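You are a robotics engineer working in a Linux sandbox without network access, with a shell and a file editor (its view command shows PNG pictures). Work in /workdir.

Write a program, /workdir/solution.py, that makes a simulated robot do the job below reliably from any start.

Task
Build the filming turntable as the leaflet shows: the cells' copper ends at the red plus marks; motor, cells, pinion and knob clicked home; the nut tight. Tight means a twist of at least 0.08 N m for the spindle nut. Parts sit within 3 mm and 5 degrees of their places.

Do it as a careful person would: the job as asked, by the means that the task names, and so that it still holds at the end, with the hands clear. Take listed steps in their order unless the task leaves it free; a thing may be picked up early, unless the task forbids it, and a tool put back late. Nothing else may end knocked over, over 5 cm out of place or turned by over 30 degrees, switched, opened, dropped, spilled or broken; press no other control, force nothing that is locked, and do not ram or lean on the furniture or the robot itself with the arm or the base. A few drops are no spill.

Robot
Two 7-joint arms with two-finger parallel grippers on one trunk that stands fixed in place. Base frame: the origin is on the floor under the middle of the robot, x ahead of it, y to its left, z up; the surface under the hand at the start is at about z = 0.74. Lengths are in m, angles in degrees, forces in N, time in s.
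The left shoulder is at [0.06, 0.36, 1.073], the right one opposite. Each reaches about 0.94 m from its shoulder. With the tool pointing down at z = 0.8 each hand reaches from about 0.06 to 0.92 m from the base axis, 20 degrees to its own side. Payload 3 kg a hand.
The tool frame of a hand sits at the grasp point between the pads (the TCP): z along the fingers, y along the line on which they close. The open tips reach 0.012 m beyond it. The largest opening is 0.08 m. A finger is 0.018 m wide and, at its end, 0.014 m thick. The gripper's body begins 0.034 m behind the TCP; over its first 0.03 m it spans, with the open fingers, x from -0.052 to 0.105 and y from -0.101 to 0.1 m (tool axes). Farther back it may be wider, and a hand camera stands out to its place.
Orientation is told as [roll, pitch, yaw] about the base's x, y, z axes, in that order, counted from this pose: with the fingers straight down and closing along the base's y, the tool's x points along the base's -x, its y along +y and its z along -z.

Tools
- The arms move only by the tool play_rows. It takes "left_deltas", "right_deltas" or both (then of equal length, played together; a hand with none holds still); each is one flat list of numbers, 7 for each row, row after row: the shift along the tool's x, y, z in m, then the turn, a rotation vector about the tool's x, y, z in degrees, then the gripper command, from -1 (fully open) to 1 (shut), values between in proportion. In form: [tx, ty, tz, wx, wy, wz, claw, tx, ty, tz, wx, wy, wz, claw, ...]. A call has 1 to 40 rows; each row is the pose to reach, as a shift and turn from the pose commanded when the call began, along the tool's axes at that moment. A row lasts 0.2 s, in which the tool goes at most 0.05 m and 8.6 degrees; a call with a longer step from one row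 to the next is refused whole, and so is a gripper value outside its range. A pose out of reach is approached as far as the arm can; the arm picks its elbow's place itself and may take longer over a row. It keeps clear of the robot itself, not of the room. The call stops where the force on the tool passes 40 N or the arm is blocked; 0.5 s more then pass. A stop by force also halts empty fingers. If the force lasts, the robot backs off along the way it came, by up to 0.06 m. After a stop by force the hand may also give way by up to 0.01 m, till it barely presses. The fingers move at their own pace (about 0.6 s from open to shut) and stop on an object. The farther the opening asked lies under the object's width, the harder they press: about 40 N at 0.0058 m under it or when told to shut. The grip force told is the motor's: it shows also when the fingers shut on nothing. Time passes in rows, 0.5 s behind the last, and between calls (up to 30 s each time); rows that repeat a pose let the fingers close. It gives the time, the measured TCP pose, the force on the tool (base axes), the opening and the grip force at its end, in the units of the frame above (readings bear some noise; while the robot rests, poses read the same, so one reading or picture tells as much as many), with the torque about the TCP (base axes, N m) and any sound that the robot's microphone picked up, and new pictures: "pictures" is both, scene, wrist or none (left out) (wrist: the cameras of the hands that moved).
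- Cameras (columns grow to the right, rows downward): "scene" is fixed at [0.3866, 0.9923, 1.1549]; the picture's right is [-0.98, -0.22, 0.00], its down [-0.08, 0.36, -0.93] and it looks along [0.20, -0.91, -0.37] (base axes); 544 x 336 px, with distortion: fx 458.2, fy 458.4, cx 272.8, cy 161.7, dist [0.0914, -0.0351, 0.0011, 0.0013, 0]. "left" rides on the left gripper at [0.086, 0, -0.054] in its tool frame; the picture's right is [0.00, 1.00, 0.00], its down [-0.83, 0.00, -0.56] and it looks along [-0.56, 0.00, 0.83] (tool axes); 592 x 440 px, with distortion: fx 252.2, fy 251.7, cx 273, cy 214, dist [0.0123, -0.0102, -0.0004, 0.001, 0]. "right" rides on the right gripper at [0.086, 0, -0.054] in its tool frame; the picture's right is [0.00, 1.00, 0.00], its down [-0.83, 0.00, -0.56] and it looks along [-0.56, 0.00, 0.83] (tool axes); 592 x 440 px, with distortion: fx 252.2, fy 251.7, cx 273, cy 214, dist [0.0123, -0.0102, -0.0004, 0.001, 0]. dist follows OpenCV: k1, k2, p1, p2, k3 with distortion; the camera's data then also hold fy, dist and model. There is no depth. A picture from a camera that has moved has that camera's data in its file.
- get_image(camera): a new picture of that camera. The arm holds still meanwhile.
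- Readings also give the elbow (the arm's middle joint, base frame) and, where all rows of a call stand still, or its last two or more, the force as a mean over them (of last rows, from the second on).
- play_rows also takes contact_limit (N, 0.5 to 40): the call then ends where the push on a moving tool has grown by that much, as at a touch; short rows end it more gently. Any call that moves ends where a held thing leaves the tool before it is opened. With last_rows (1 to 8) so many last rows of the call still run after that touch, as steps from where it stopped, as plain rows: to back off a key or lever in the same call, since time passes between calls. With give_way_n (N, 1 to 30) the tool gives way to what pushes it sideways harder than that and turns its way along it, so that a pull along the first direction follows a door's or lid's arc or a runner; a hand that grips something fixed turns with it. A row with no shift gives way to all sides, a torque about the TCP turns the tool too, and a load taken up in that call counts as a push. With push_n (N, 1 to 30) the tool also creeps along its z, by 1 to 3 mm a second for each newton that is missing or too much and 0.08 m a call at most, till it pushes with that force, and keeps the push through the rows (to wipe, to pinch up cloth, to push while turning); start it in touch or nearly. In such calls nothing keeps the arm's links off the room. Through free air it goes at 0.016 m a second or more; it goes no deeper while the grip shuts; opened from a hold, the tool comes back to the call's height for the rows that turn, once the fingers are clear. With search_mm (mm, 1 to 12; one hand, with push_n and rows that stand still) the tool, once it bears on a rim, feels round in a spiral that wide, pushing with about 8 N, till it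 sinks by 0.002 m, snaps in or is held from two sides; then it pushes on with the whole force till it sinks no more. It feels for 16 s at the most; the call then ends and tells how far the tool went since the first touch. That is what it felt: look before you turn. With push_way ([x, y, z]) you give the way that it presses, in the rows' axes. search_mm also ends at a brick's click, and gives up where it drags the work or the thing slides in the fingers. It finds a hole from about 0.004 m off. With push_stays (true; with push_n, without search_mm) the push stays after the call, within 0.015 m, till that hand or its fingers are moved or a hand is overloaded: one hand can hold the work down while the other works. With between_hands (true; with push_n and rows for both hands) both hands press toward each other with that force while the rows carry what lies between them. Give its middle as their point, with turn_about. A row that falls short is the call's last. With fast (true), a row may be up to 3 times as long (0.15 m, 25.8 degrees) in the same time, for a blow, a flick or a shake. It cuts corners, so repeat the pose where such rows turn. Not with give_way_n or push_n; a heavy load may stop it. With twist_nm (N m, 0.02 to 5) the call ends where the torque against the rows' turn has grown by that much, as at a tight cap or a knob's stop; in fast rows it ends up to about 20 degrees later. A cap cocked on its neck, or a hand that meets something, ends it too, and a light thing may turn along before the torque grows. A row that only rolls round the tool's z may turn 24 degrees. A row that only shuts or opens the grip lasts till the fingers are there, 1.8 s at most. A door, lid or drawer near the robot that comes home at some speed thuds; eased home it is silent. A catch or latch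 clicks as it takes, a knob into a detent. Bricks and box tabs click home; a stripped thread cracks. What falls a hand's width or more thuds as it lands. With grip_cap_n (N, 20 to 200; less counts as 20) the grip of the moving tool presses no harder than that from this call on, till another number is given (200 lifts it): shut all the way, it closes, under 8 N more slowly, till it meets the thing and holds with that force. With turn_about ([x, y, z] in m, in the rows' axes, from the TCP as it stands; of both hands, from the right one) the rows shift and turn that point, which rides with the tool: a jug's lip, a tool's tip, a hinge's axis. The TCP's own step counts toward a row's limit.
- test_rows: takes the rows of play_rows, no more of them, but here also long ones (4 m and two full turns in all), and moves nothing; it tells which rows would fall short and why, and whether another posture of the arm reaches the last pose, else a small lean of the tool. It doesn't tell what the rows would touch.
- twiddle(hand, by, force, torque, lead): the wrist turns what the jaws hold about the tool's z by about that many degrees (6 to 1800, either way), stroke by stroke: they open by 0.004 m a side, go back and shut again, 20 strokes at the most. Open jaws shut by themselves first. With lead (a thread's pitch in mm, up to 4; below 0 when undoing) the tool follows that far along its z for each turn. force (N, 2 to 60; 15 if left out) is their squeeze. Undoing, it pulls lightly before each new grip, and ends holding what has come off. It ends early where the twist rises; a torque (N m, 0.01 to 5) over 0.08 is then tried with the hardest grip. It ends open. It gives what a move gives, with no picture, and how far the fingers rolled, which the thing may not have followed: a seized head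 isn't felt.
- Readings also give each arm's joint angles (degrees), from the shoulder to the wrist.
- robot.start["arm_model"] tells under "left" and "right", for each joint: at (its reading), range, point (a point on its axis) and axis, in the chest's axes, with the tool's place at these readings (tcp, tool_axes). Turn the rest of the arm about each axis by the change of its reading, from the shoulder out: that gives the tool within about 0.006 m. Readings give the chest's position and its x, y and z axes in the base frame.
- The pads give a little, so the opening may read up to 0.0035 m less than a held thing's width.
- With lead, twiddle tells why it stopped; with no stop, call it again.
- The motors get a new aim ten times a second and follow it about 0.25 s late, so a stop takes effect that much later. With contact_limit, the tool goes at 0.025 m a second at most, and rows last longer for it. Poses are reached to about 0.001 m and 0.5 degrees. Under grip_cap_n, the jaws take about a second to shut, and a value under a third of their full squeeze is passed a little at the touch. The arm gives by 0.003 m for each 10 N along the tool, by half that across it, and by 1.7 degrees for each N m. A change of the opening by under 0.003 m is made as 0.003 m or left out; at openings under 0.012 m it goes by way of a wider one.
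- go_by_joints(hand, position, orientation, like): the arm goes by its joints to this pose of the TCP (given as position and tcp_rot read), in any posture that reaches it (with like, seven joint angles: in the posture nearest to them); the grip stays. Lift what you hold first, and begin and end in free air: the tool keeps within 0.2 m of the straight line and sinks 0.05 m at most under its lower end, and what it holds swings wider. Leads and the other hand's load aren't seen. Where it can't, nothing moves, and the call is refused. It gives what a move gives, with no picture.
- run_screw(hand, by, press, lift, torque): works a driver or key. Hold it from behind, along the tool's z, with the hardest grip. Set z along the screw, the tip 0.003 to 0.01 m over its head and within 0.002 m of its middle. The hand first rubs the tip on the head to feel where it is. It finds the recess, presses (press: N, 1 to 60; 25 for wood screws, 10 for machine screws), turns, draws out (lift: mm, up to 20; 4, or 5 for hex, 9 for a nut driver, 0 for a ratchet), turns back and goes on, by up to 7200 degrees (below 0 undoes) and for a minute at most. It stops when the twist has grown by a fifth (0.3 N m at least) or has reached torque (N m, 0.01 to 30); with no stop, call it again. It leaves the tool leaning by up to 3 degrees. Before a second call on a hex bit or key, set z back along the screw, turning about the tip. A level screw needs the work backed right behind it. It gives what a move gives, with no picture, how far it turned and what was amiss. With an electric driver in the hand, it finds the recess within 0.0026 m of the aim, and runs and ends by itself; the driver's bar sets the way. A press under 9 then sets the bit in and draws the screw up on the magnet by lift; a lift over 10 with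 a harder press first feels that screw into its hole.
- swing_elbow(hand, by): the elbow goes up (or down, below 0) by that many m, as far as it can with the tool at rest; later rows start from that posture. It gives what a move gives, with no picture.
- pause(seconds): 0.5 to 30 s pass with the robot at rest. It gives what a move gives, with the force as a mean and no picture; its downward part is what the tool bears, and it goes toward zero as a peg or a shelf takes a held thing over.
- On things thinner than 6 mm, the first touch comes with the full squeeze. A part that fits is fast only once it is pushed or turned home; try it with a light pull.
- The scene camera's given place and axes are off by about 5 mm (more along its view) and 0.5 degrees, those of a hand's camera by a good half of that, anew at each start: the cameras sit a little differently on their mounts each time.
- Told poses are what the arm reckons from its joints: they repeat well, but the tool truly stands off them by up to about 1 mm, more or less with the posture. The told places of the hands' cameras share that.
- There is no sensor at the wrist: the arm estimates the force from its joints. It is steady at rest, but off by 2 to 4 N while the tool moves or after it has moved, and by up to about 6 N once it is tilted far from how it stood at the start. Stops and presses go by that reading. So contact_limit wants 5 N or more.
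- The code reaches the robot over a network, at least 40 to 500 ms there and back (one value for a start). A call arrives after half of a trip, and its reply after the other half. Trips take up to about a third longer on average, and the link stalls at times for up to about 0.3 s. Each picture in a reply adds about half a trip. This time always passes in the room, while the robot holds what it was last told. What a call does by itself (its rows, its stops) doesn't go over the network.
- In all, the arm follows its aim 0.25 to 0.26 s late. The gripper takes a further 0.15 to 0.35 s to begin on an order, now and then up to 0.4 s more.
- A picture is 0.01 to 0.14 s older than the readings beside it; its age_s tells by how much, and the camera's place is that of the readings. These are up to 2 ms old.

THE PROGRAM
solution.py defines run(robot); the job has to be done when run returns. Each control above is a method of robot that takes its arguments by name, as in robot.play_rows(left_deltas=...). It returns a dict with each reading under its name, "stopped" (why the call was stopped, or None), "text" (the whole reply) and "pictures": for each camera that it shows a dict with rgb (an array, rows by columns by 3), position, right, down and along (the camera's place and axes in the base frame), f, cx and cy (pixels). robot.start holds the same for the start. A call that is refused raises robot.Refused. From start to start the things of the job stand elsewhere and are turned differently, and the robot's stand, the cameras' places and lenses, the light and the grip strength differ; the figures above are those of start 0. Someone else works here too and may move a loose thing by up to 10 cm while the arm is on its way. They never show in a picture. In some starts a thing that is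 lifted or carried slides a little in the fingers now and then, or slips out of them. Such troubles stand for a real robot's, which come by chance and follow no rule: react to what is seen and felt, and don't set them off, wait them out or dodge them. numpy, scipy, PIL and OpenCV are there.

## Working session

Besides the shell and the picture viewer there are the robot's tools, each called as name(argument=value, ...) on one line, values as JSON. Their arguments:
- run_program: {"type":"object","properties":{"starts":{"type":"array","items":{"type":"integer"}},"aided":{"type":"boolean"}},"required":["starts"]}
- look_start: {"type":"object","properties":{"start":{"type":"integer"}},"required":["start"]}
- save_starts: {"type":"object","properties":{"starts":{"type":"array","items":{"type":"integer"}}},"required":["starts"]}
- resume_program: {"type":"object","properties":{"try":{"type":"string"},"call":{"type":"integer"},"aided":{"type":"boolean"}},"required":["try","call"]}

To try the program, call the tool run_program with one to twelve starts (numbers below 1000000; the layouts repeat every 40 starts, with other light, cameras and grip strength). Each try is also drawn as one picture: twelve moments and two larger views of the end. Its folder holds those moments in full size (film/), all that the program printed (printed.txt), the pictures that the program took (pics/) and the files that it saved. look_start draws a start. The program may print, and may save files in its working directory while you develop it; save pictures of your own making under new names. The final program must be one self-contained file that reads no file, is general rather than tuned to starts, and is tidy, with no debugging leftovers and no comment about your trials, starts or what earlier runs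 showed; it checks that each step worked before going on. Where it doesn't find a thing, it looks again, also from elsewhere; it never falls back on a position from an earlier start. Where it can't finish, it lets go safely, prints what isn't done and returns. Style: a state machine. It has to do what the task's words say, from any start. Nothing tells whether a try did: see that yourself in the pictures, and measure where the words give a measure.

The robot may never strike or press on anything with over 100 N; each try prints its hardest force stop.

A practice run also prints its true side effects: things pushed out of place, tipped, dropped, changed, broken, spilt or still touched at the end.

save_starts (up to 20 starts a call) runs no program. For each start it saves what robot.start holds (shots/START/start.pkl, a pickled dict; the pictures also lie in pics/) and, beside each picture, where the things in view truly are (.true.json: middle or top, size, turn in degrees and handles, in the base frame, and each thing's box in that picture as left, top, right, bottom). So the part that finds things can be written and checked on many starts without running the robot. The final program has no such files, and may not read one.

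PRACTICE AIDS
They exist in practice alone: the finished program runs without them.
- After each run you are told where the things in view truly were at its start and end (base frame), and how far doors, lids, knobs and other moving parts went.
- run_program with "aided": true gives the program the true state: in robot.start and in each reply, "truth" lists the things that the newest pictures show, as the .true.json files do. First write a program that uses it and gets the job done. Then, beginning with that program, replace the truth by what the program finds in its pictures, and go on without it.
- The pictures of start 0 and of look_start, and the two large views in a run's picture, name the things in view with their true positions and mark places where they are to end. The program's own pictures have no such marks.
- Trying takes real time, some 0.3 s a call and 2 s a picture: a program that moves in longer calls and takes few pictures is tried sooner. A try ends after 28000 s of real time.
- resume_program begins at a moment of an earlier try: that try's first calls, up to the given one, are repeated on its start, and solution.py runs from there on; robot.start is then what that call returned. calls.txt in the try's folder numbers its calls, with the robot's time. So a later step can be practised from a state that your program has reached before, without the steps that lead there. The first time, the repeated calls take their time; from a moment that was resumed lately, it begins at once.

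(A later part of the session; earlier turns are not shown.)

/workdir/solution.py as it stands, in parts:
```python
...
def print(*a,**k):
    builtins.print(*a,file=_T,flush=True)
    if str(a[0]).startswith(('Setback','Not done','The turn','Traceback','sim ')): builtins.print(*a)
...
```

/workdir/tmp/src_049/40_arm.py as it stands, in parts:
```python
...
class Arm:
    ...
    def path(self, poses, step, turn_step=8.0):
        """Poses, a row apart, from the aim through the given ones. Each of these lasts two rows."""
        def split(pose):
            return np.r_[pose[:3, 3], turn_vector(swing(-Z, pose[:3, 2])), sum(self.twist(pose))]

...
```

```bash
cd /workdir; cat src/50_plan.py; cat dev/build.sh
```

```text
# ---------------------------------------------------------------------------------------------
# Planning
# ---------------------------------------------------------------------------------------------

PICK_GAP, PINCH_GAP = 4.0, 1.25     # between a pad and the part
SPINS = np.array([level_frame(0, 0, 0, yaw) for yaw in range(0, 360, 10)])


@dataclass
class Hold:
    """A way to hold a part: the tool's pose in the part's frame, and the width between the pads."""
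    pose: np.ndarray
    width: float
    cost: float = 0.0
    slack: float = 2.5          # by how much the width may turn out otherwise


@dataclass
class Goals:
    """Poses that would do for a part, what each costs, and the seat that each stands for."""
    poses: np.ndarray
    costs: np.ndarray
    seats: list
    gap: float
    slant: float = 52
    roll: float = 20


@dataclass
class Move:
    cost: float
    arm: Arm
    hold: Hold
    grasp: np.ndarray           # the tool's pose at the pick
    place: np.ndarray           # the part's pose at the end, in the housing's frame
    seat: Seat                  # None where the part is only set down
    gap: float = PICK_GAP


@lru_cache(maxsize=None)
def holds(kind, makeshift=False):
    """The holds square across a part, and on request those that only serve to shift it."""
    grips = [(level, 0, 0, kind.floor, kind.width, 0.2 * rank, 2.5) for rank, level in enumerate(kind.levels)]
    for (level, skew), sign in itertools.product(kind.makeshift * makeshift, (-1, 1) if kind.lies else (1,)):
        width = round(np.ptp(kind.shape.cloud @ turn(X * skew)[:, 1]))
        grips += [(sign * level, sign * skew, side, -99, width, 1.5 + abs(side) / 4, 5)
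                  for side in ((0, -5, 5) if skew or not kind.lies else (0,))]
    found = []
    for (level, skew, side, floor, width, cost, slack), pitch in itertools.product(grips, range(-180, 180, 5)):
        cos, sin = np.cos(np.radians(pitch)), abs(np.sin(np.radians(pitch)))
        if skew and (sin < 0.7 or pitch % 10):
            continue
        deepest = (level - floor - 9 * sin) / cos if cos > 0.6 else 7
        rotation = turn(X * skew) @ hand_rotation(0, pitch)
        for beyond in sorted({min(option, deepest) for option in (7, 5.5, 4, 2)}):
            pose = frame(Z * level + rotation @ (side, 0, beyond - FINGER_TIP), rotation)
            x, y, z = carry(inverse(pose), kind.shape.cloud).T
            widest = 2 * np.abs(y[(np.abs(x) < 9) & (z < FINGER_TIP - 0.1)]).max(initial=0)
            if beyond >= 3.5 * sin * sin and (skew or abs(widest - width) < 2):
                found.append(Hold(pose, width, cost + 0.3 * (7 - beyond), slack))
    return found


def pinches(part):
    """Holds by the top of a part as it lies. They are less sure than the others, but need less room."""
    for yaw, pitch, roll in itertools.product(range(0, 360, 10), (0, -20, 20), (0, -15, 15)):
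        rotation = part.pose[:3, :3].T @ hand_rotation(heading(part.pose[:3, 2]) + yaw, pitch) @ turn(X * roll)
        x, y, z = (part.kind.shape.cloud @ rotation).T
        for side in (0, -3, 3, -6, 6, -9, 9, -15, 15, -20, 20):
            gripped, passed = np.abs(x - side) < 7, np.abs(x - side) < 10.5
            for depth in (4, 6, 8, 10) if gripped.any() else ():
                tip = z[gripped].min() + depth
                inner, outer = gripped & (z < tip), passed & (z < tip + 2)
                low, high = y[inner].min(), y[inner].max()
                askew = abs(x[inner & (y < low + 0.5)].mean() - x[inner & (y > high - 0.5)].mean())
                if high - low > max(np.ptp(y[outer]) - 0.8, 2.5 * askew, 3.5):
                    yield Hold(frame(rotation @ (side, (low + high) / 2, tip - FINGER_TIP), rotation),
                               round(high - low), 8 + abs(side) / 5 + 12 / depth + 20 / (high - low), 5)


def efforts(arm, hold, goals):
    """What each goal costs with this hold, apart from crowding."""
    tools = goals.poses @ hold.pose
    lean = angle_between(tools[:, :3, 2], -Z)
    roll = np.abs(90 - angle_between(tools[:, :3, 1], Z))
    fits = (lean <= goals.slant) & (roll <= goals.roll)
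    costs = np.full(len(tools), np.inf)
    if fits.any():
        costs[fits] = (goals.costs + lean / 15 + roll / 8)[fits] + arm.effort(tools[fits])
    return costs


def best_goal(arm, hold, goals, terrain, bound=np.inf):
    """The cost and the index of the best goal for this hold, or (inf, None)."""
    costs, cloud = efforts(arm, hold, goals), hand_cloud(hold.width, hold.width + 2 * goals.gap)
    best, order = (np.inf, None), np.argsort(costs)
    for first in range(0, len(order), 8):
        batch = order[first:first + 8]
        batch = batch[costs[batch] < min(bound, best[0])]
        if not len(batch):
            break
        totals = costs[batch] + terrain.crowding(goals.poses[batch] @ hold.pose, cloud)
        if totals.min() < best[0]:
            best = totals.min(), batch[totals.argmin()]
    return best


def pick_goals(pose):
    return Goals(pose @ SPINS, np.zeros(len(SPINS)), [None] * len(SPINS), PICK_GAP)


def seat_goals(kind, scene):
    """The part in any of its free seats, best with the camera looking in over the housing."""
    flips = [np.eye(4)] + [frame(0, turn(Y * 180))] * (kind.lies and kind.reversible)
    seats, poses = zip(*((seat, scene.housing @ seat.pose @ flip @ spin)
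                         for seat in scene.free_seats(kind) for flip in flips for spin in SPINS))
    poses = np.array(poses)
    inward = (scene.housing - poses)[:, :3, 3] * (1, 1, 0)
    facing = np.sum(np.cross(poses[:, :3, 1], Z) * inward, axis=1)
    balks = np.array([seat.balks for seat in seats])
    return Goals(poses, (1 - np.clip(facing / 50, -1, 1)) * 0.6 + balks - balks.min(), seats, kind.release,
                 slant=kind.slant, roll=6)


def resting_pose(kind, spot, yaw, tilt):
    attitude = level_frame(0, 0, 0, yaw) @ frame(0, turn(Y * tilt))
    return shifted(attitude, (*spot, BOARD_Z - carry(attitude, kind.shape.cloud)[:, 2].min()))


def clears_board(kind, hold):
    tools = resting_pose(kind, (0, 0), 0, 90 * kind.lies) @ SPINS @ hold.pose
    cloud = hand_cloud(hold.width, hold.width + 2 * PICK_GAP)
    return (cloud @ tools[:, 2, :3].T + tools[:, 2, 3]).min(axis=0).max() > BOARD_Z + 0.8


def rest_goals(part, seats, terrain, arms):
    """The part set down on the board; the costs include those of taking it on to a seat."""
    kind, onward = part.kind, []
    for arm in arms:
        best = np.inf, None
        for hold in holds(kind):
            cost = hold.cost + best_goal(arm, hold, seats, terrain, best[0] - hold.cost)[0]
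            if cost < best[0] and clears_board(kind, hold):
                best = cost, hold
        onward += [(arm, *best)] if best[1] else []

    def later(pose):
        return min((cost + best_goal(arm, hold, pick_goals(pose), terrain)[0] for arm, cost, hold in onward),
                   default=np.inf)

    def bother(spot):
        farthest = max(np.linalg.norm(spot - arm.shoulder[:2]) for arm in arms)
        return 3 * ramp(farthest, 660, 860) + np.linalg.norm(spot - part.pose[:2, 3]) / 300

    # A part that is let go at a slant falls level. One that should stand may, failing that, lie or be upside down.
    if kind.lies:
        tilts = {tilt: abs(tilt - 90) / 8 for tilt in range(60, 121, 10)}
    else:
        tilts = {**{tilt: tilt / 8 for tilt in range(0, 41, 10)}, 75: 14, 90: 12, 95: 15, 110: 27, 180: 40}
    tilts.update({-tilt: cost for tilt, cost in tilts.items()})
    poses, costs = [], []
    for spot in distinct(sorted(terrain.free_spots(kind.shape.radius + 12), key=bother), 45, 12):
        there = bother(spot) / 3 + (0 if kind.lies else later(resting_pose(kind, spot, 0, 0)))
        for yaw in range(0, 360, 20):
            lying = {side: later(resting_pose(kind, spot, yaw, 90 * side)) if kind.lies else 0 for side in (-1, 1)}
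            poses += [resting_pose(kind, spot, yaw, tilt) for tilt in tilts]
            costs += [there + cost + lying[1 if tilt > 0 else -1] for tilt, cost in tilts.items()]
    return Goals(np.reshape(poses, (-1, 4, 4)), np.array(costs), [None] * len(poses), kind.release,
                 slant=62 if part.pose[2, 2] < -0.7 else Goals.slant)


def plan_move(scene, arms, candidates, picks, goals, terrain, bound):
    """The easiest way for one of the arms to take a part from one of the picks to one of the goals, or None."""
    least_goal, best = goals.costs.min(initial=np.inf), None
    options = [(hold.cost + 0.5 * arm.parked + efforts(arm, hold, picks).min(), arm, hold)
               for hold in candidates for arm in arms]
    for least, arm, hold in sorted(options, key=lambda option: option[0]):
        if least + least_goal >= bound:
            break
        cost = hold.cost + 0.5 * arm.parked
        pick_cost, pick = best_goal(arm, hold, picks, terrain, bound - cost - least_goal)
        if pick is not None:
            goal_cost, goal = best_goal(arm, hold, goals, terrain, bound - cost - pick_cost)
            if cost + pick_cost + goal_cost < bound:
                bound = cost + pick_cost + goal_cost
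                best = Move(bound, arm, hold, picks.poses[pick] @ hold.pose,
                            inverse(scene.housing) @ goals.poses[goal], goals.seats[goal], picks.gap)
    return best


def plan_part(part, scene, arms, patience):
    """Takes the part to its seat, or first to a better place if that saves more than the patience."""
    terrain, picks, seats = scene.terrain(part), pick_goals(part.pose), seat_goals(part.kind, scene)
    best = plan_move(scene, arms, holds(part.kind), picks, seats, terrain, 40)
    if best and best.cost < 5 + patience:
        return best
    rests = rest_goals(part, seats, terrain, arms)
    bound = best.cost - patience if best else 80
    best = plan_move(scene, arms, holds(part.kind, True), picks, rests, terrain, bound) or best
    if best and best.cost < 16 + patience:
        return best
    as_it_lies = Goals(part.pose[None], np.zeros(1), [None], PINCH_GAP)
    bound = best.cost - patience if best else 80
    return plan_move(scene, arms, pinches(part), as_it_lies, rests, terrain, bound) or best


def touches(part):
    """The tool's poses in which the ends of the shut fingers rest on the top of a part, and what each costs."""
    cloud = carry(part.pose, part.kind.shape.cloud)
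    top = cloud[cloud[:, 2] > cloud[:, 2].max() - 1.5].mean(axis=0)
    for yaw, pitch, roll in itertools.product(range(0, 360, 10), (0, -12, 12, -24, 24), (0, -12, 12)):
        rotation = hand_rotation(yaw, pitch) @ turn(X * roll)
        points = (cloud - top) @ rotation
        for x, y, _ in lattice(3, 6, 9, 0):
            under = points[(np.abs(points[:, 0] - x) < 9) & (np.abs(points[:, 1] - y) < 14), 2].min()
            if under > -2.5:
                yield (frame(top + rotation @ (x, y, under - FINGER_TIP), rotation),
                       np.hypot(x / 5, y / 8) + np.hypot(pitch, roll) / 12)


def glide(part, change):
    """The motion that shifts a part by x and y and turns it about its own middle by the yaw."""
    middle = frame(part.pose[:3, 3])
    return middle @ level_frame(change[0], change[1], 0, change[2]) @ inverse(middle)


def drags(part, terrain, arms):
    """Glides of a part over the floor, with their costs: the nearer one ends to where holds have room, the better."""
    cloud = carry(part.pose, part.kind.shape.cloud[::2])
    scale = np.array([1, 1, np.radians(part.kind.shape.radius)])
    changes = lattice(3, 30, 30, 0 if abs(part.pose[2, 2]) > 0.9 else 6) * (1, 1, 7)
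    inside = terrain.covers(cloud + 2 * Z)
    for share in np.linspace(1, 0, 8, endpoint=False):
        met = np.array([terrain.covers(carry(glide(part, share * change), cloud) + 2 * Z) for change in changes])
        changes = changes[np.mean(met > inside, axis=1) < 0.012]
    motions, room = np.array([glide(part, change) for change in changes]), np.full(len(changes), 1e-9)
    options = list(pinches(part))
    for hold in options[::len(options) // 200 + 1]:
        tool, hand = part.pose @ hold.pose, hand_cloud(hold.width, hold.width + 2 * PINCH_GAP)
        if min(arm.effort(tool[None]) for arm in arms) < np.inf:
            room += 1 / terrain.crowding(motions, carry(tool, hand[hand[:, 2] > -20][::2])).clip(2)
    costs = np.min(np.linalg.norm((changes[:, None] - changes) * scale, axis=2) / 2 - 2 * np.log(room), axis=1)
    lengths = np.linalg.norm(changes * scale, axis=1)
    costs += lengths / 10 + np.abs(changes[:, 2]) / 20
    return [(changes[k], costs[k]) for k in np.argsort(costs) if lengths[k] > 4]


def plan_drag(part, scene, arms):
    """Draws a part that can't be gripped by its top to a better place. None if even that can't be done."""
    terrain, hand, best = scene.terrain(part), hand_cloud(0, 0), None
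    poses, costs = map(np.array, zip(*touches(part)))
    strains = np.array([arm.effort(poses) + 0.5 * arm.parked for arm in arms])
    costs += strains.min(axis=0) + terrain.crowding(poses, hand[hand[:, 2] > -20]) / 2
    chosen = [k for k in np.argsort(costs)[:120] if costs[k] < np.inf]
    for change, cost in drags(part, terrain, arms)[:100] if chosen else ():
        if best and cost + costs.min() >= best.cost:
            break
        totals = cost + costs[chosen] + np.max([terrain.crowding(glide(part, share * change) @ poses[chosen], hand[::2])
                                                for share in np.linspace(0, 1, 5)], axis=0) / 2
        if totals.min() < (best.cost if best else np.inf):
            k = chosen[totals.argmin()]
            best = Move(totals.min(), arms[strains[:, k].argmin()], Hold(inverse(part.pose) @ poses[k], 0), poses[k],
                        inverse(scene.housing) @ glide(part, change) @ part.pose, None)
    return best


def plan_set_down(part, held, move, scene, arms):
    """The move, changed so that it ends on the board; failing that, where it began."""
    terrain, hold = scene.terrain(part), Hold(inverse(held), move.hold.width)
    rests = rest_goals(part, seat_goals(part.kind, scene), terrain, arms)
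    best = best_goal(move.arm, hold, rests, terrain)[1]
    place = move.grasp @ held if best is None else rests.poses[best]
    return Move(0, move.arm, hold, move.grasp, inverse(scene.housing) @ place, None)


def viewpoints(arm, target, distance, terrain, cover, used):
    """Two poses from which the arm's camera sees the target from different sides, and their cost."""
    outward = heading(target - arm.shoulder)
    options = list(itertools.product((0, 40, 90), (0, 15, 30), range(0, 360, 20)))
    poses = np.array([looking_pose(target, distance + farther,
                                   turn(turn(Z * outward) @ Y * -lean) @ hand_rotation(outward + yaw))
                      for farther, lean, yaw in options])
    eyes = poses[:, :3, :3] @ CAMERA_PLACE + poses[:, :3, 3]
    around = target + lattice(8, 8, 8, 0) + Z * 4
    costs = arm.effort(poses) + np.array(options) @ (1 / 40, 1 / 15, 0)
    costs += np.where(terrain.gaps(poses, hand_cloud(FULL_OPENING, FULL_OPENING))[:, -1] > 15, 0, np.inf)
    costs += 4 * ramp(angle_between(eyes - target, Z), 45, 70)
    costs += [5 * cover.hides(eye, around).mean() if cost < np.inf else 0 for eye, cost in zip(eyes, costs)]
    costs += sum(2 * ramp(np.linalg.norm(eyes - carry(pose, CAMERA_PLACE), axis=1), 50, 20) for pose in used)
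    sights = unit(eyes - target)
    turning = angle_between(poses[:, :3, 0], arm.aim[:3, 0]) / 150
    pairs = (costs + turning)[:, None] + costs + 6 * ramp(sights @ sights.T, 0.76, 0.95) - sights @ sights.T
    first, second = np.unravel_index(pairs.argmin(), pairs.shape)
    return pairs.min(), poses[first], poses[second]


#!/bin/bash
cd /workdir; cat src/*.py "$@" > solution.py; python3 -c "import ast;ast.parse(open('solution.py').read())"
```

```bash
cd /workdir; dev/build.sh; awk 'length>120' solution.py | wc -l; grep -n -E "open\(|pickle|truth|debug|TODO|trial|start [0-9]" solution.py; python3 -m pyflakes solution.py 2>&1 | head; python3 -c "
import time;t=time.time();import solution;print(time.time()-t)"; tail -5 solution.py; cp solution.py tmp/solution_050.py; df -h /workdir | tail -1
```

```text
0
668:        def misses(trial):
670:                np.sum((view.pixels(carry(place(trial, view), points)) - pixels) * normals, axis=1)
python3.13: No module named pyflakes
0.552553653717041
        return State.DONE


def run(robot):
    Builder(robot).run()
/dev/vda        252G   16G   66G  20% /
```

run_program(starts=[400,401,402,403,404,405,406,407,408,409,410,411])

```text
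start 400: the program ran to its end; ended at 1006 s after 524 calls; force stops 0; side effects: none; picture: runs/050_start400/film.png
truly, at the start (base frame, m): small gear middle [0.499, -0.08, 0.746], turned -61.0 degrees; large gear middle [0.775, -0.239, 0.755], turned 156.0 degrees; orange roller middle [0.835, 0.084, 0.756], turned -89.0 degrees; orange roller middle [0.754, 0.226, 0.756], turned -141.0 degrees; orange roller middle [0.798, 0.186, 0.756], turned 147.0 degrees; black platter middle [0.741, 0.424, 0.763], turned -105.0 degrees; display plinth middle [0.804, -0.086, 0.764], turned -52.0 degrees; gear motor middle [0.623, -0.044, 0.761], turned 158.0 degrees; green cell middle [0.522, 0.332, 0.752], turned -176.0 degrees; green cell middle [0.645, 0.26, 0.759], turned -90.0 degrees; brass pinion middle [0.67, -0.055, 0.759], turned -90.0 degrees; speed knob middle [0.618, -0.295, 0.756], turned -96.0 degrees; spindle nut middle [0.685, -0.312, 0.751], turned -20.0 degrees; turntable housing middle [0.657, 0.095, 0.78], turned -90.0 degrees; blue kit board middle [0.705, 0.095, 0.753], turned -90.0 degrees
truly, at the end (base frame, m): black platter middle [0.674, 0.093, 0.794], turned -85.0 degrees; display plinth middle [0.674, 0.093, 0.806], turned -32.0 degrees; speed knob middle [0.566, 0.095, 0.778], turned -97.0 degrees; spindle nut middle [0.674, 0.093, 0.809], turned 61.0 degrees
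Setback: the left hand did not get there: stopped in row 7 (left hand): the held thing left the tool; the commanded pose is now the measured one
The turntable is built.

start 401: the program ran to its end; ended at 1118 s after 564 calls; force stops 1, the hardest at 40 N; side effects: none; picture: runs/050_start401/film.png
truly, at the start (base frame, m): small gear middle [0.544, -0.158, 0.754], turned 116.0 degrees; large gear middle [0.68, -0.13, 0.762], turned -90.0 degrees; orange roller middle [0.715, 0.291, 0.756], turned -104.0 degrees; orange roller middle [0.805, 0.282, 0.756], turned -52.0 degrees; orange roller middle [0.821, 0.054, 0.756], turned -176.0 degrees; black platter middle [0.812, 0.428, 0.76], turned 97.0 degrees; display plinth middle [0.779, -0.115, 0.764], turned 96.0 degrees; gear motor middle [0.608, -0.081, 0.761], turned 136.0 degrees; green cell middle [0.589, 0.228, 0.755], turned 2.0 degrees; green cell middle [0.645, 0.26, 0.759], turned -90.0 degrees; brass pinion middle [0.67, -0.055, 0.759], turned -90.0 degrees; speed knob middle [0.623, -0.281, 0.756], turned -8.0 degrees; spindle nut middle [0.727, -0.235, 0.754], turned 25.0 degrees; turntable housing middle [0.657, 0.095, 0.78], turned -90.0 degrees; blue kit board middle [0.705, 0.095, 0.753], turned -90.0 degrees
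truly, at the end (base frame, m): black platter middle [0.672, 0.099, 0.794], turned 4.0 degrees; display plinth middle [0.672, 0.098, 0.806], turned 114.0 degrees; speed knob middle [0.564, 0.102, 0.778], turned -9.0 degrees; spindle nut middle [0.672, 0.099, 0.809], turned 133.0 degrees
Setback: the cell did not go in
Setback: the cell has slipped
Setback: the cell is not where it was
The turntable is built.

start 402: the program ran to its end; ended at 927 s after 470 calls; force stops 0; side effects: none; picture: runs/050_start402/film.png
truly, at the start (base frame, m): small gear middle [0.519, -0.205, 0.746], turned 0.0 degrees; large gear middle [0.797, -0.293, 0.755], turned -39.0 degrees; orange roller middle [0.783, 0.145, 0.756], turned -55.0 degrees; orange roller middle [0.831, -0.071, 0.756], turned 34.0 degrees; orange roller middle [0.826, 0.068, 0.756], turned -124.0 degrees; black platter middle [0.732, 0.383, 0.758], turned -59.0 degrees; display plinth middle [0.752, -0.145, 0.764], turned 98.0 degrees; gear motor middle [0.463, -0.16, 0.753], turned -36.0 degrees; green cell middle [0.563, 0.178, 0.755], turned -32.0 degrees; green cell middle [0.645, 0.16, 0.759], turned -90.0 degrees; brass pinion middle [0.67, -0.155, 0.759], turned -90.0 degrees; speed knob middle [0.633, -0.402, 0.756], turned 60.0 degrees; spindle nut middle [0.722, -0.376, 0.754], turned -135.0 degrees; turntable housing middle [0.657, -0.005, 0.78], turned -90.0 degrees; blue kit board middle [0.705, -0.005, 0.753], turned -90.0 degrees
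truly, at the end (base frame, m): black platter middle [0.674, -0.006, 0.794], turned -45.0 degrees; display plinth middle [0.675, -0.006, 0.806], turned -162.0 degrees; speed knob middle [0.566, -0.007, 0.778], turned 60.0 degrees; spindle nut middle [0.674, -0.006, 0.809], turned -67.0 degrees
Setback: the motor is not where it was
The turntable is built.

start 403: the program ran to its end; ended at 917 s after 451 calls; force stops 0; side effects: none; picture: runs/050_start403/film.png
truly, at the start (base frame, m): small gear middle [0.595, -0.209, 0.754], turned 85.0 degrees; large gear middle [0.77, -0.28, 0.755], turned 29.0 degrees; orange roller middle [0.819, 0.042, 0.756], turned -61.0 degrees; orange roller middle [0.776, 0.248, 0.756], turned 160.0 degrees; orange roller middle [0.682, 0.199, 0.756], turned -29.0 degrees; black platter middle [0.795, 0.404, 0.761], turned -120.0 degrees; display plinth middle [0.829, -0.117, 0.764], turned -17.0 degrees; gear motor middle [0.433, -0.18, 0.753], turned -120.0 degrees; green cell middle [0.559, 0.281, 0.755], turned -4.0 degrees; green cell middle [0.645, 0.21, 0.759], turned -90.0 degrees; brass pinion middle [0.67, -0.105, 0.759], turned -90.0 degrees; speed knob middle [0.562, -0.274, 0.756], turned -5.0 degrees; spindle nut middle [0.673, -0.344, 0.754], turned -131.0 degrees; turntable housing middle [0.657, 0.045, 0.78], turned -90.0 degrees; blue kit board middle [0.705, 0.045, 0.753], turned -90.0 degrees
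truly, at the end (base frame, m): black platter middle [0.674, 0.045, 0.794], turned -139.0 degrees; display plinth middle [0.674, 0.045, 0.806], turned 3.0 degrees; speed knob middle [0.566, 0.045, 0.778], turned -4.0 degrees; spindle nut middle [0.674, 0.045, 0.809], turned -130.0 degrees
Setback: no good grip on the roller
Setback: the nut is not where it was
The turntable is built.

start 404: the program ran to its end; ended at 936 s after 464 calls; force stops 0; side effects: none; picture: runs/050_start404/film.png
truly, at the start (base frame, m): small gear middle [0.583, -0.179, 0.754], turned -135.0 degrees; large gear middle [0.687, -0.215, 0.759], turned 38.0 degrees; orange roller middle [0.772, 0.163, 0.756], turned 41.0 degrees; orange roller middle [0.806, 0.055, 0.756], turned 45.0 degrees; orange roller middle [0.68, 0.192, 0.756], turned -69.0 degrees; black platter middle [0.735, 0.383, 0.763], turned -164.0 degrees; display plinth middle [0.821, -0.157, 0.764], turned -19.0 degrees; gear motor middle [0.586, -0.089, 0.761], turned 2.0 degrees; green cell middle [0.512, 0.235, 0.747], turned 35.0 degrees; green cell middle [0.645, 0.21, 0.759], turned -90.0 degrees; brass pinion middle [0.67, -0.105, 0.759], turned -90.0 degrees; speed knob middle [0.543, -0.288, 0.756], turned 165.0 degrees; spindle nut middle [0.725, -0.299, 0.754], turned 70.0 degrees; turntable housing middle [0.657, 0.045, 0.78], turned -90.0 degrees; blue kit board middle [0.705, 0.045, 0.753], turned -90.0 degrees
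truly, at the end (base frame, m): black platter middle [0.673, 0.045, 0.794], turned -164.0 degrees; display plinth middle [0.673, 0.045, 0.806], turned -1.0 degrees; speed knob middle [0.565, 0.044, 0.778], turned 165.0 degrees
Setback: the motor is not where it was
Setback: no good grip on the roller
The turntable is built.

start 405: the program ran to its end; ended at 1139 s after 518 calls; force stops 0; side effects: none; picture: runs/050_start405/film.png
truly, at the start (base frame, m): small gear middle [0.476, -0.119, 0.75], turned 140.0 degrees; large gear middle [0.737, -0.23, 0.755], turned -82.0 degrees; orange roller middle [0.721, 0.213, 0.756], turned -145.0 degrees; orange roller middle [0.781, 0.141, 0.756], turned -48.0 degrees; orange roller middle [0.765, 0.085, 0.756], turned -103.0 degrees; black platter middle [0.64, 0.475, 0.759], turned 44.0 degrees; display plinth middle [0.75, -0.077, 0.764], turned 171.0 degrees; gear motor middle [0.544, -0.103, 0.761], turned -167.0 degrees; green cell middle [0.564, 0.281, 0.755], turned -99.0 degrees; green cell middle [0.595, 0.26, 0.759], turned -90.0 degrees; brass pinion middle [0.62, -0.055, 0.759], turned -90.0 degrees; speed knob middle [0.511, -0.258, 0.756], turned 28.0 degrees; spindle nut middle [0.612, -0.112, 0.754], turned -98.0 degrees; turntable housing middle [0.607, 0.095, 0.78], turned -90.0 degrees; blue kit board middle [0.655, 0.095, 0.753], turned -90.0 degrees
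truly, at the end (base frame, m): black platter middle [0.624, 0.094, 0.794], turned 4.0 degrees; display plinth middle [0.624, 0.094, 0.806], turned -169.0 degrees; speed knob middle [0.516, 0.094, 0.778], turned 28.0 degrees; spindle nut middle [0.624, 0.095, 0.809], turned 113.0 degrees
Setback: the roller is not where it was
The turntable is built.

start 406: the program ran to its end; ended at 1052 s after 525 calls; force stops 0; side effects: none; picture: runs/050_start406/film.png
truly, at the start (base frame, m): small gear middle [0.527, -0.209, 0.754], turned -84.0 degrees; large gear middle [0.661, -0.43, 0.755], turned -97.0 degrees; orange roller middle [0.795, 0.152, 0.756], turned 136.0 degrees; orange roller middle [0.786, -0.012, 0.756], turned -62.0 degrees; orange roller middle [0.767, -0.072, 0.756], turned 156.0 degrees; black platter middle [0.71, 0.3, 0.762], turned 92.0 degrees; display plinth middle [0.756, -0.258, 0.764], turned 127.0 degrees; gear motor middle [0.433, -0.172, 0.753], turned -9.0 degrees; green cell middle [0.524, 0.197, 0.755], turned 111.0 degrees; green cell middle [0.58, 0.18, 0.755], turned -127.0 degrees; brass pinion middle [0.62, -0.205, 0.759], turned -90.0 degrees; speed knob middle [0.569, -0.4, 0.756], turned 11.0 degrees; spindle nut middle [0.645, -0.358, 0.754], turned -176.0 degrees; turntable housing middle [0.607, -0.055, 0.78], turned -90.0 degrees; blue kit board middle [0.655, -0.055, 0.753], turned -90.0 degrees
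truly, at the end (base frame, m): black platter middle [0.623, -0.058, 0.794], turned 39.0 degrees; display plinth middle [0.623, -0.059, 0.806], turned 133.0 degrees; speed knob middle [0.516, -0.054, 0.778], turned 10.0 degrees; spindle nut middle [0.624, -0.058, 0.809], turned -154.0 degrees
Setback: the left hand did not get there: stopped in row 7 (left hand): the held thing left the tool; the commanded pose is now the measured one
Setback: no room to take the roller
The turntable is built.

start 407: the program ran to its end; ended at 1220 s after 579 calls; force stops 0; side effects: none; picture: runs/050_start407/film.png
truly, at the start (base frame, m): small gear middle [0.466, -0.254, 0.746], turned 139.0 degrees; large gear middle [0.68, -0.377, 0.755], turned -144.0 degrees; orange roller middle [0.758, 0.04, 0.756], turned -108.0 degrees; orange roller middle [0.764, -0.107, 0.756], turned -89.0 degrees; orange roller middle [0.756, 0.08, 0.756], turned 14.0 degrees; black platter middle [0.665, 0.374, 0.759], turned -166.0 degrees; display plinth middle [0.722, -0.181, 0.764], turned 22.0 degrees; gear motor middle [0.479, 0.149, 0.757], turned -65.0 degrees; green cell middle [0.504, 0.207, 0.755], turned -67.0 degrees; green cell middle [0.603, 0.165, 0.755], turned -179.0 degrees; brass pinion middle [0.62, -0.155, 0.759], turned -90.0 degrees; speed knob middle [0.48, -0.35, 0.752], turned 85.0 degrees; spindle nut middle [0.692, -0.277, 0.754], turned -133.0 degrees; turntable housing middle [0.607, -0.005, 0.78], turned -90.0 degrees; blue kit board middle [0.655, -0.005, 0.753], turned -90.0 degrees; turntable leaflet middle [0.928, 0.011, 0.873], turned -89.0 degrees
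truly, at the end (base frame, m): black platter middle [0.625, -0.005, 0.794], turned 121.0 degrees; display plinth middle [0.625, -0.005, 0.806], turned 141.0 degrees; speed knob middle [0.517, -0.004, 0.778], turned -107.0 degrees
Setback: the knob is not where it was
Setback: no room to take the knob
Setback: no room to take the knob
Setback: no room to take the knob
Setback: no room to take the knob
Setback: no good grip on the knob
The turntable is built.

start 408: the program ran to its end; ended at 968 s after 446 calls; force stops 0; side effects: none; picture: runs/050_start408/film.png
truly, at the start (base frame, m): small gear middle [0.554, -0.246, 0.754], turned -139.0 degrees; large gear middle [0.694, -0.305, 0.755], turned -90.0 degrees; orange roller middle [0.771, 0.116, 0.756], turned 32.0 degrees; orange roller middle [0.732, 0.149, 0.756], turned -45.0 degrees; orange roller middle [0.803, 0.01, 0.756], turned -170.0 degrees; black platter middle [0.67, 0.346, 0.763], turned 170.0 degrees; display plinth middle [0.777, -0.223, 0.764], turned -58.0 degrees; gear motor middle [0.504, -0.207, 0.761], turned -4.0 degrees; green cell middle [0.473, 0.173, 0.752], turned 164.0 degrees; green cell middle [0.595, 0.16, 0.759], turned -90.0 degrees; brass pinion middle [0.62, -0.155, 0.759], turned -90.0 degrees; speed knob middle [0.459, -0.327, 0.748], turned 30.0 degrees; spindle nut middle [0.62, -0.379, 0.754], turned -117.0 degrees; turntable housing middle [0.607, -0.005, 0.78], turned -90.0 degrees; blue kit board middle [0.655, -0.005, 0.753], turned -90.0 degrees
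truly, at the end (base frame, m): black platter middle [0.622, -0.004, 0.794], turned -130.0 degrees; display plinth middle [0.622, -0.004, 0.806], turned 82.0 degrees; speed knob middle [0.514, -0.006, 0.778], turned 30.0 degrees; spindle nut middle [0.622, -0.005, 0.809], turned -49.0 degrees
The turntable is built.

start 409: the program ran to its end; ended at 1129 s after 545 calls; force stops 0; side effects: none; picture: runs/050_start409/film.png
truly, at the start (base frame, m): small gear middle [0.532, -0.278, 0.751], turned 52.0 degrees; large gear middle [0.668, -0.432, 0.755], turned 174.0 degrees; orange roller middle [0.838, 0.028, 0.756], turned -44.0 degrees; orange roller middle [0.848, -0.031, 0.756], turned -37.0 degrees; orange roller middle [0.681, 0.064, 0.756], turned -13.0 degrees; black platter middle [0.763, 0.297, 0.762], turned -22.0 degrees; display plinth middle [0.797, -0.209, 0.764], turned -50.0 degrees; gear motor middle [0.607, -0.241, 0.761], turned -59.0 degrees; green cell middle [0.562, 0.172, 0.755], turned 123.0 degrees; green cell middle [0.616, 0.105, 0.755], turned 180.0 degrees; brass pinion middle [0.67, -0.205, 0.759], turned -90.0 degrees; speed knob middle [0.56, -0.348, 0.756], turned -164.0 degrees; spindle nut middle [0.729, -0.401, 0.754], turned -163.0 degrees; turntable housing middle [0.657, -0.055, 0.78], turned -90.0 degrees; blue kit board middle [0.705, -0.055, 0.753], turned -90.0 degrees; turntable leaflet middle [0.975, -0.055, 0.873], turned -90.0 degrees
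truly, at the end (base frame, m): black platter middle [0.674, -0.057, 0.794], turned -120.0 degrees; display plinth middle [0.674, -0.057, 0.806], turned -61.0 degrees; speed knob middle [0.567, -0.056, 0.778], turned -164.0 degrees
Setback: the right hand did not get there: stopped in row 9 (right hand): the held thing left the tool; the commanded pose is now the measured one
The turntable is built.

start 410: the program ran to its end; ended at 1108 s after 512 calls; force stops 0; side effects: none; picture: runs/050_start410/film.png
truly, at the start (base frame, m): small gear middle [0.607, -0.077, 0.754], turned 174.0 degrees; large gear middle [0.784, -0.273, 0.755], turned -87.0 degrees; orange roller middle [0.78, -0.113, 0.756], turned 151.0 degrees; orange roller middle [0.824, 0.136, 0.756], turned -38.0 degrees; orange roller middle [0.83, 0.184, 0.756], turned 86.0 degrees; black platter middle [0.741, 0.357, 0.763], turned -178.0 degrees; display plinth middle [0.822, -0.001, 0.764], turned -9.0 degrees; gear motor middle [0.541, -0.097, 0.761], turned -102.0 degrees; green cell middle [0.586, 0.165, 0.755], turned -19.0 degrees; green cell middle [0.645, 0.21, 0.759], turned -90.0 degrees; brass pinion middle [0.67, -0.105, 0.759], turned -90.0 degrees; speed knob middle [0.571, -0.225, 0.756], turned 102.0 degrees; spindle nut middle [0.829, -0.207, 0.754], turned 180.0 degrees; turntable housing middle [0.657, 0.045, 0.78], turned -90.0 degrees; blue kit board middle [0.705, 0.045, 0.753], turned -90.0 degrees
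truly, at the end (base frame, m): black platter middle [0.674, 0.045, 0.794], turned 142.0 degrees; display plinth middle [0.674, 0.045, 0.806], turned 104.0 degrees; speed knob middle [0.567, 0.045, 0.778], turned 103.0 degrees
Setback: the roller is not where it was
Setback: the left hand did not get there: stopped in row 10 (left hand): the held thing left the tool; the commanded pose is now the measured one
The turntable is built.

start 411: the program ran to its end; ended at 1021 s after 478 calls; force stops 0; side effects: none; picture: runs/050_start411/film.png
truly, at the start (base frame, m): small gear middle [0.605, -0.27, 0.761], turned -90.0 degrees; large gear middle [0.766, -0.404, 0.755], turned -159.0 degrees; orange roller middle [0.728, 0.139, 0.756], turned -179.0 degrees; orange roller middle [0.841, 0.132, 0.756], turned 106.0 degrees; orange roller middle [0.708, 0.064, 0.756], turned -26.0 degrees; black platter middle [0.712, 0.289, 0.763], turned 81.0 degrees; display plinth middle [0.777, -0.198, 0.764], turned 139.0 degrees; gear motor middle [0.654, -0.32, 0.761], turned -100.0 degrees; green cell middle [0.542, 0.116, 0.755], turned 122.0 degrees; green cell middle [0.646, 0.101, 0.76], turned -99.0 degrees; brass pinion middle [0.67, -0.205, 0.759], turned -90.0 degrees; speed knob middle [0.564, -0.342, 0.756], turned 110.0 degrees; spindle nut middle [0.746, -0.282, 0.754], turned -149.0 degrees; turntable housing middle [0.657, -0.055, 0.78], turned -90.0 degrees; blue kit board middle [0.705, -0.055, 0.753], turned -90.0 degrees
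truly, at the end (base frame, m): black platter middle [0.675, -0.057, 0.794], turned 111.0 degrees; display plinth middle [0.674, -0.057, 0.806], turned -82.0 degrees; speed knob middle [0.567, -0.056, 0.778], turned 110.0 degrees
The turntable is built.
```

```bash
cd /workdir; ls runs/050_start407; ls runs/050_start407/pics | head -8; ls runs/050_start407/pics | wc -l; ls runs/050_start407/film; head -30 runs/050_start407/calls.txt | cut -c1-200; cat runs/050_start407/printed.txt
```

```text
calls.txt
film
film.png
pics
printed.txt
solution.py
000_left.json
000_left.png
000_right.json
000_right.png
000_scene.json
000_scene.png
005_right.json
005_right.png
340
00_0s.png
01_36s.png
02_82s.png
03_123s.png
04_192s.png
05_271s.png
06_421s.png
07_584s.png
08_759s.png
09_892s.png
10_1054s.png
11_1220s.png
1 2.2 s go_by_joints
2 3.9 s go_by_joints
3 5.4 s play_rows
4 5.5 s get_image
5 7.7 s play_rows
6 7.9 s get_image
7 10.4 s play_rows
8 10.6 s get_image
9 12.7 s play_rows
10 12.9 s get_image
11 17.3 s play_rows
12 17.4 s get_image
13 20.0 s play_rows
14 20.1 s get_image
15 23.1 s play_rows
16 24.1 s swing_elbow
17 24.2 s get_image
18 27.6 s play_rows
19 28.9 s swing_elbow
20 29.3 s get_image
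21 31.9 s play_rows
22 36.2 s go_by_joints
23 38.0 s go_by_joints
24 39.5 s play_rows
25 39.7 s get_image
26 41.9 s play_rows
27 42.1 s get_image
28 44.6 s play_rows
29 44.8 s get_image
30 47.0 s play_rows
Setback: the knob is not where it was
Setback: no room to take the knob
Setback: no room to take the knob
Setback: no room to take the knob
Setback: no room to take the knob
Setback: no good grip on the knob
The turntable is built.
```

View /workdir/runs/050_start407/film.png

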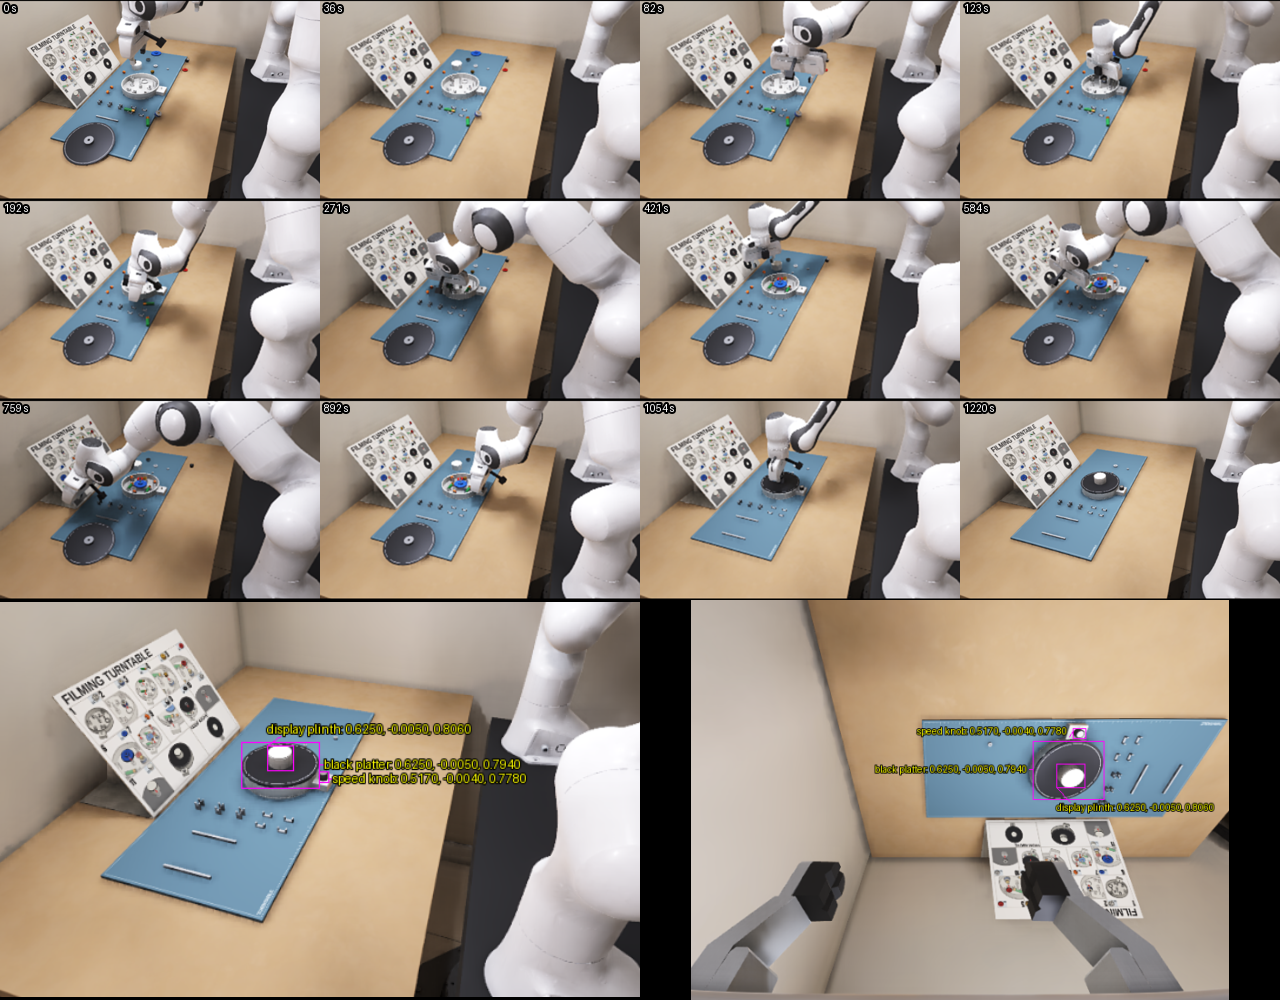

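```bash
cd /workdir; cat runs/050_start407/pics/005_right.json | head -c 900; echo; cat > dev/inside.py <<'E'
# montage of the last view into the open housing of each try
import sys,glob,json,cv2,numpy as np,os
runs=sorted(glob.glob('runs/%s_start*'%sys.argv[1])); tiles=[]
for r in runs:
    best=None
    for f in sorted(glob.glob(r+'/pics/*.png'))[::-1]:
        im=cv2.imread(f); l=np.log(im.astype(np.float32)+10)
        b=(l[...,0]-l[...,1]>0.5)&(l[...,0]-l[...,2]>0.9); o=(l[...,2]-l[...,1]>0.45)&(l[...,1]-l[...,0]>0.35)
        n,lab,st,c=cv2.connectedComponentsWithStats(b.astype(np.uint8))
        if n<2: continue
        k=1+st[1:,4].argmax()
        if st[k,4]>2500 and 120<c[k][1]<330 and 150<c[k][0]<440: best=f,im,c[k]; break
    f,im,c=best; x,y=int(c[0]),int(c[1]); p=cv2.copyMakeBorder(im,200,200,200,200,0)
    t=cv2.resize(p[y+200-170:y+200+170,x+200-170:x+200+170],(480,480),interpolation=cv2.INTER_CUBIC)
    cv2.putText(t,r.split('start')[1]+' '+os.path.basename(f),(5,20),0,0.6,(0,255,255),2); tiles.append(t); print(f)
for k in range(0,len(tiles),6):
    T=(tiles[k:k+6]+[0*tiles[0]]*6)[:6]
    cv2.imwrite('tmp/inside_%s_%d.png'%(sys.argv[1],k//6),np.vstack([np.hstack(T[:3]),np.hstack(T[3:])]))
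E
python3 dev/inside.py 050
```

```text
{"position": [0.4366, -0.3794, 1.0508], "right": [0.0019, 1.0, -0.0029], "down": [0.9684, -0.0011, 0.2492], "along": [0.2492, -0.0032, -0.9684], "f": 252.2, "cx": 273.0, "cy": 214.0, "fy": 251.7, "dist": [0.0123, -0.0102, -0.0004, 0.001, 0], "model": "radial", "age_s": 0.022}
runs/050_start400/pics/413_right.png
runs/050_start401/pics/521_right.png
runs/050_start402/pics/420_right.png
runs/050_start403/pics/376_right.png
runs/050_start404/pics/416_right.png
runs/050_start405/pics/473_right.png
runs/050_start406/pics/479_right.png
runs/050_start407/pics/536_left.png
runs/050_start408/pics/400_right.png
runs/050_start409/pics/496_right.png
runs/050_start410/pics/426_right.png
runs/050_start411/pics/435_right.png
```

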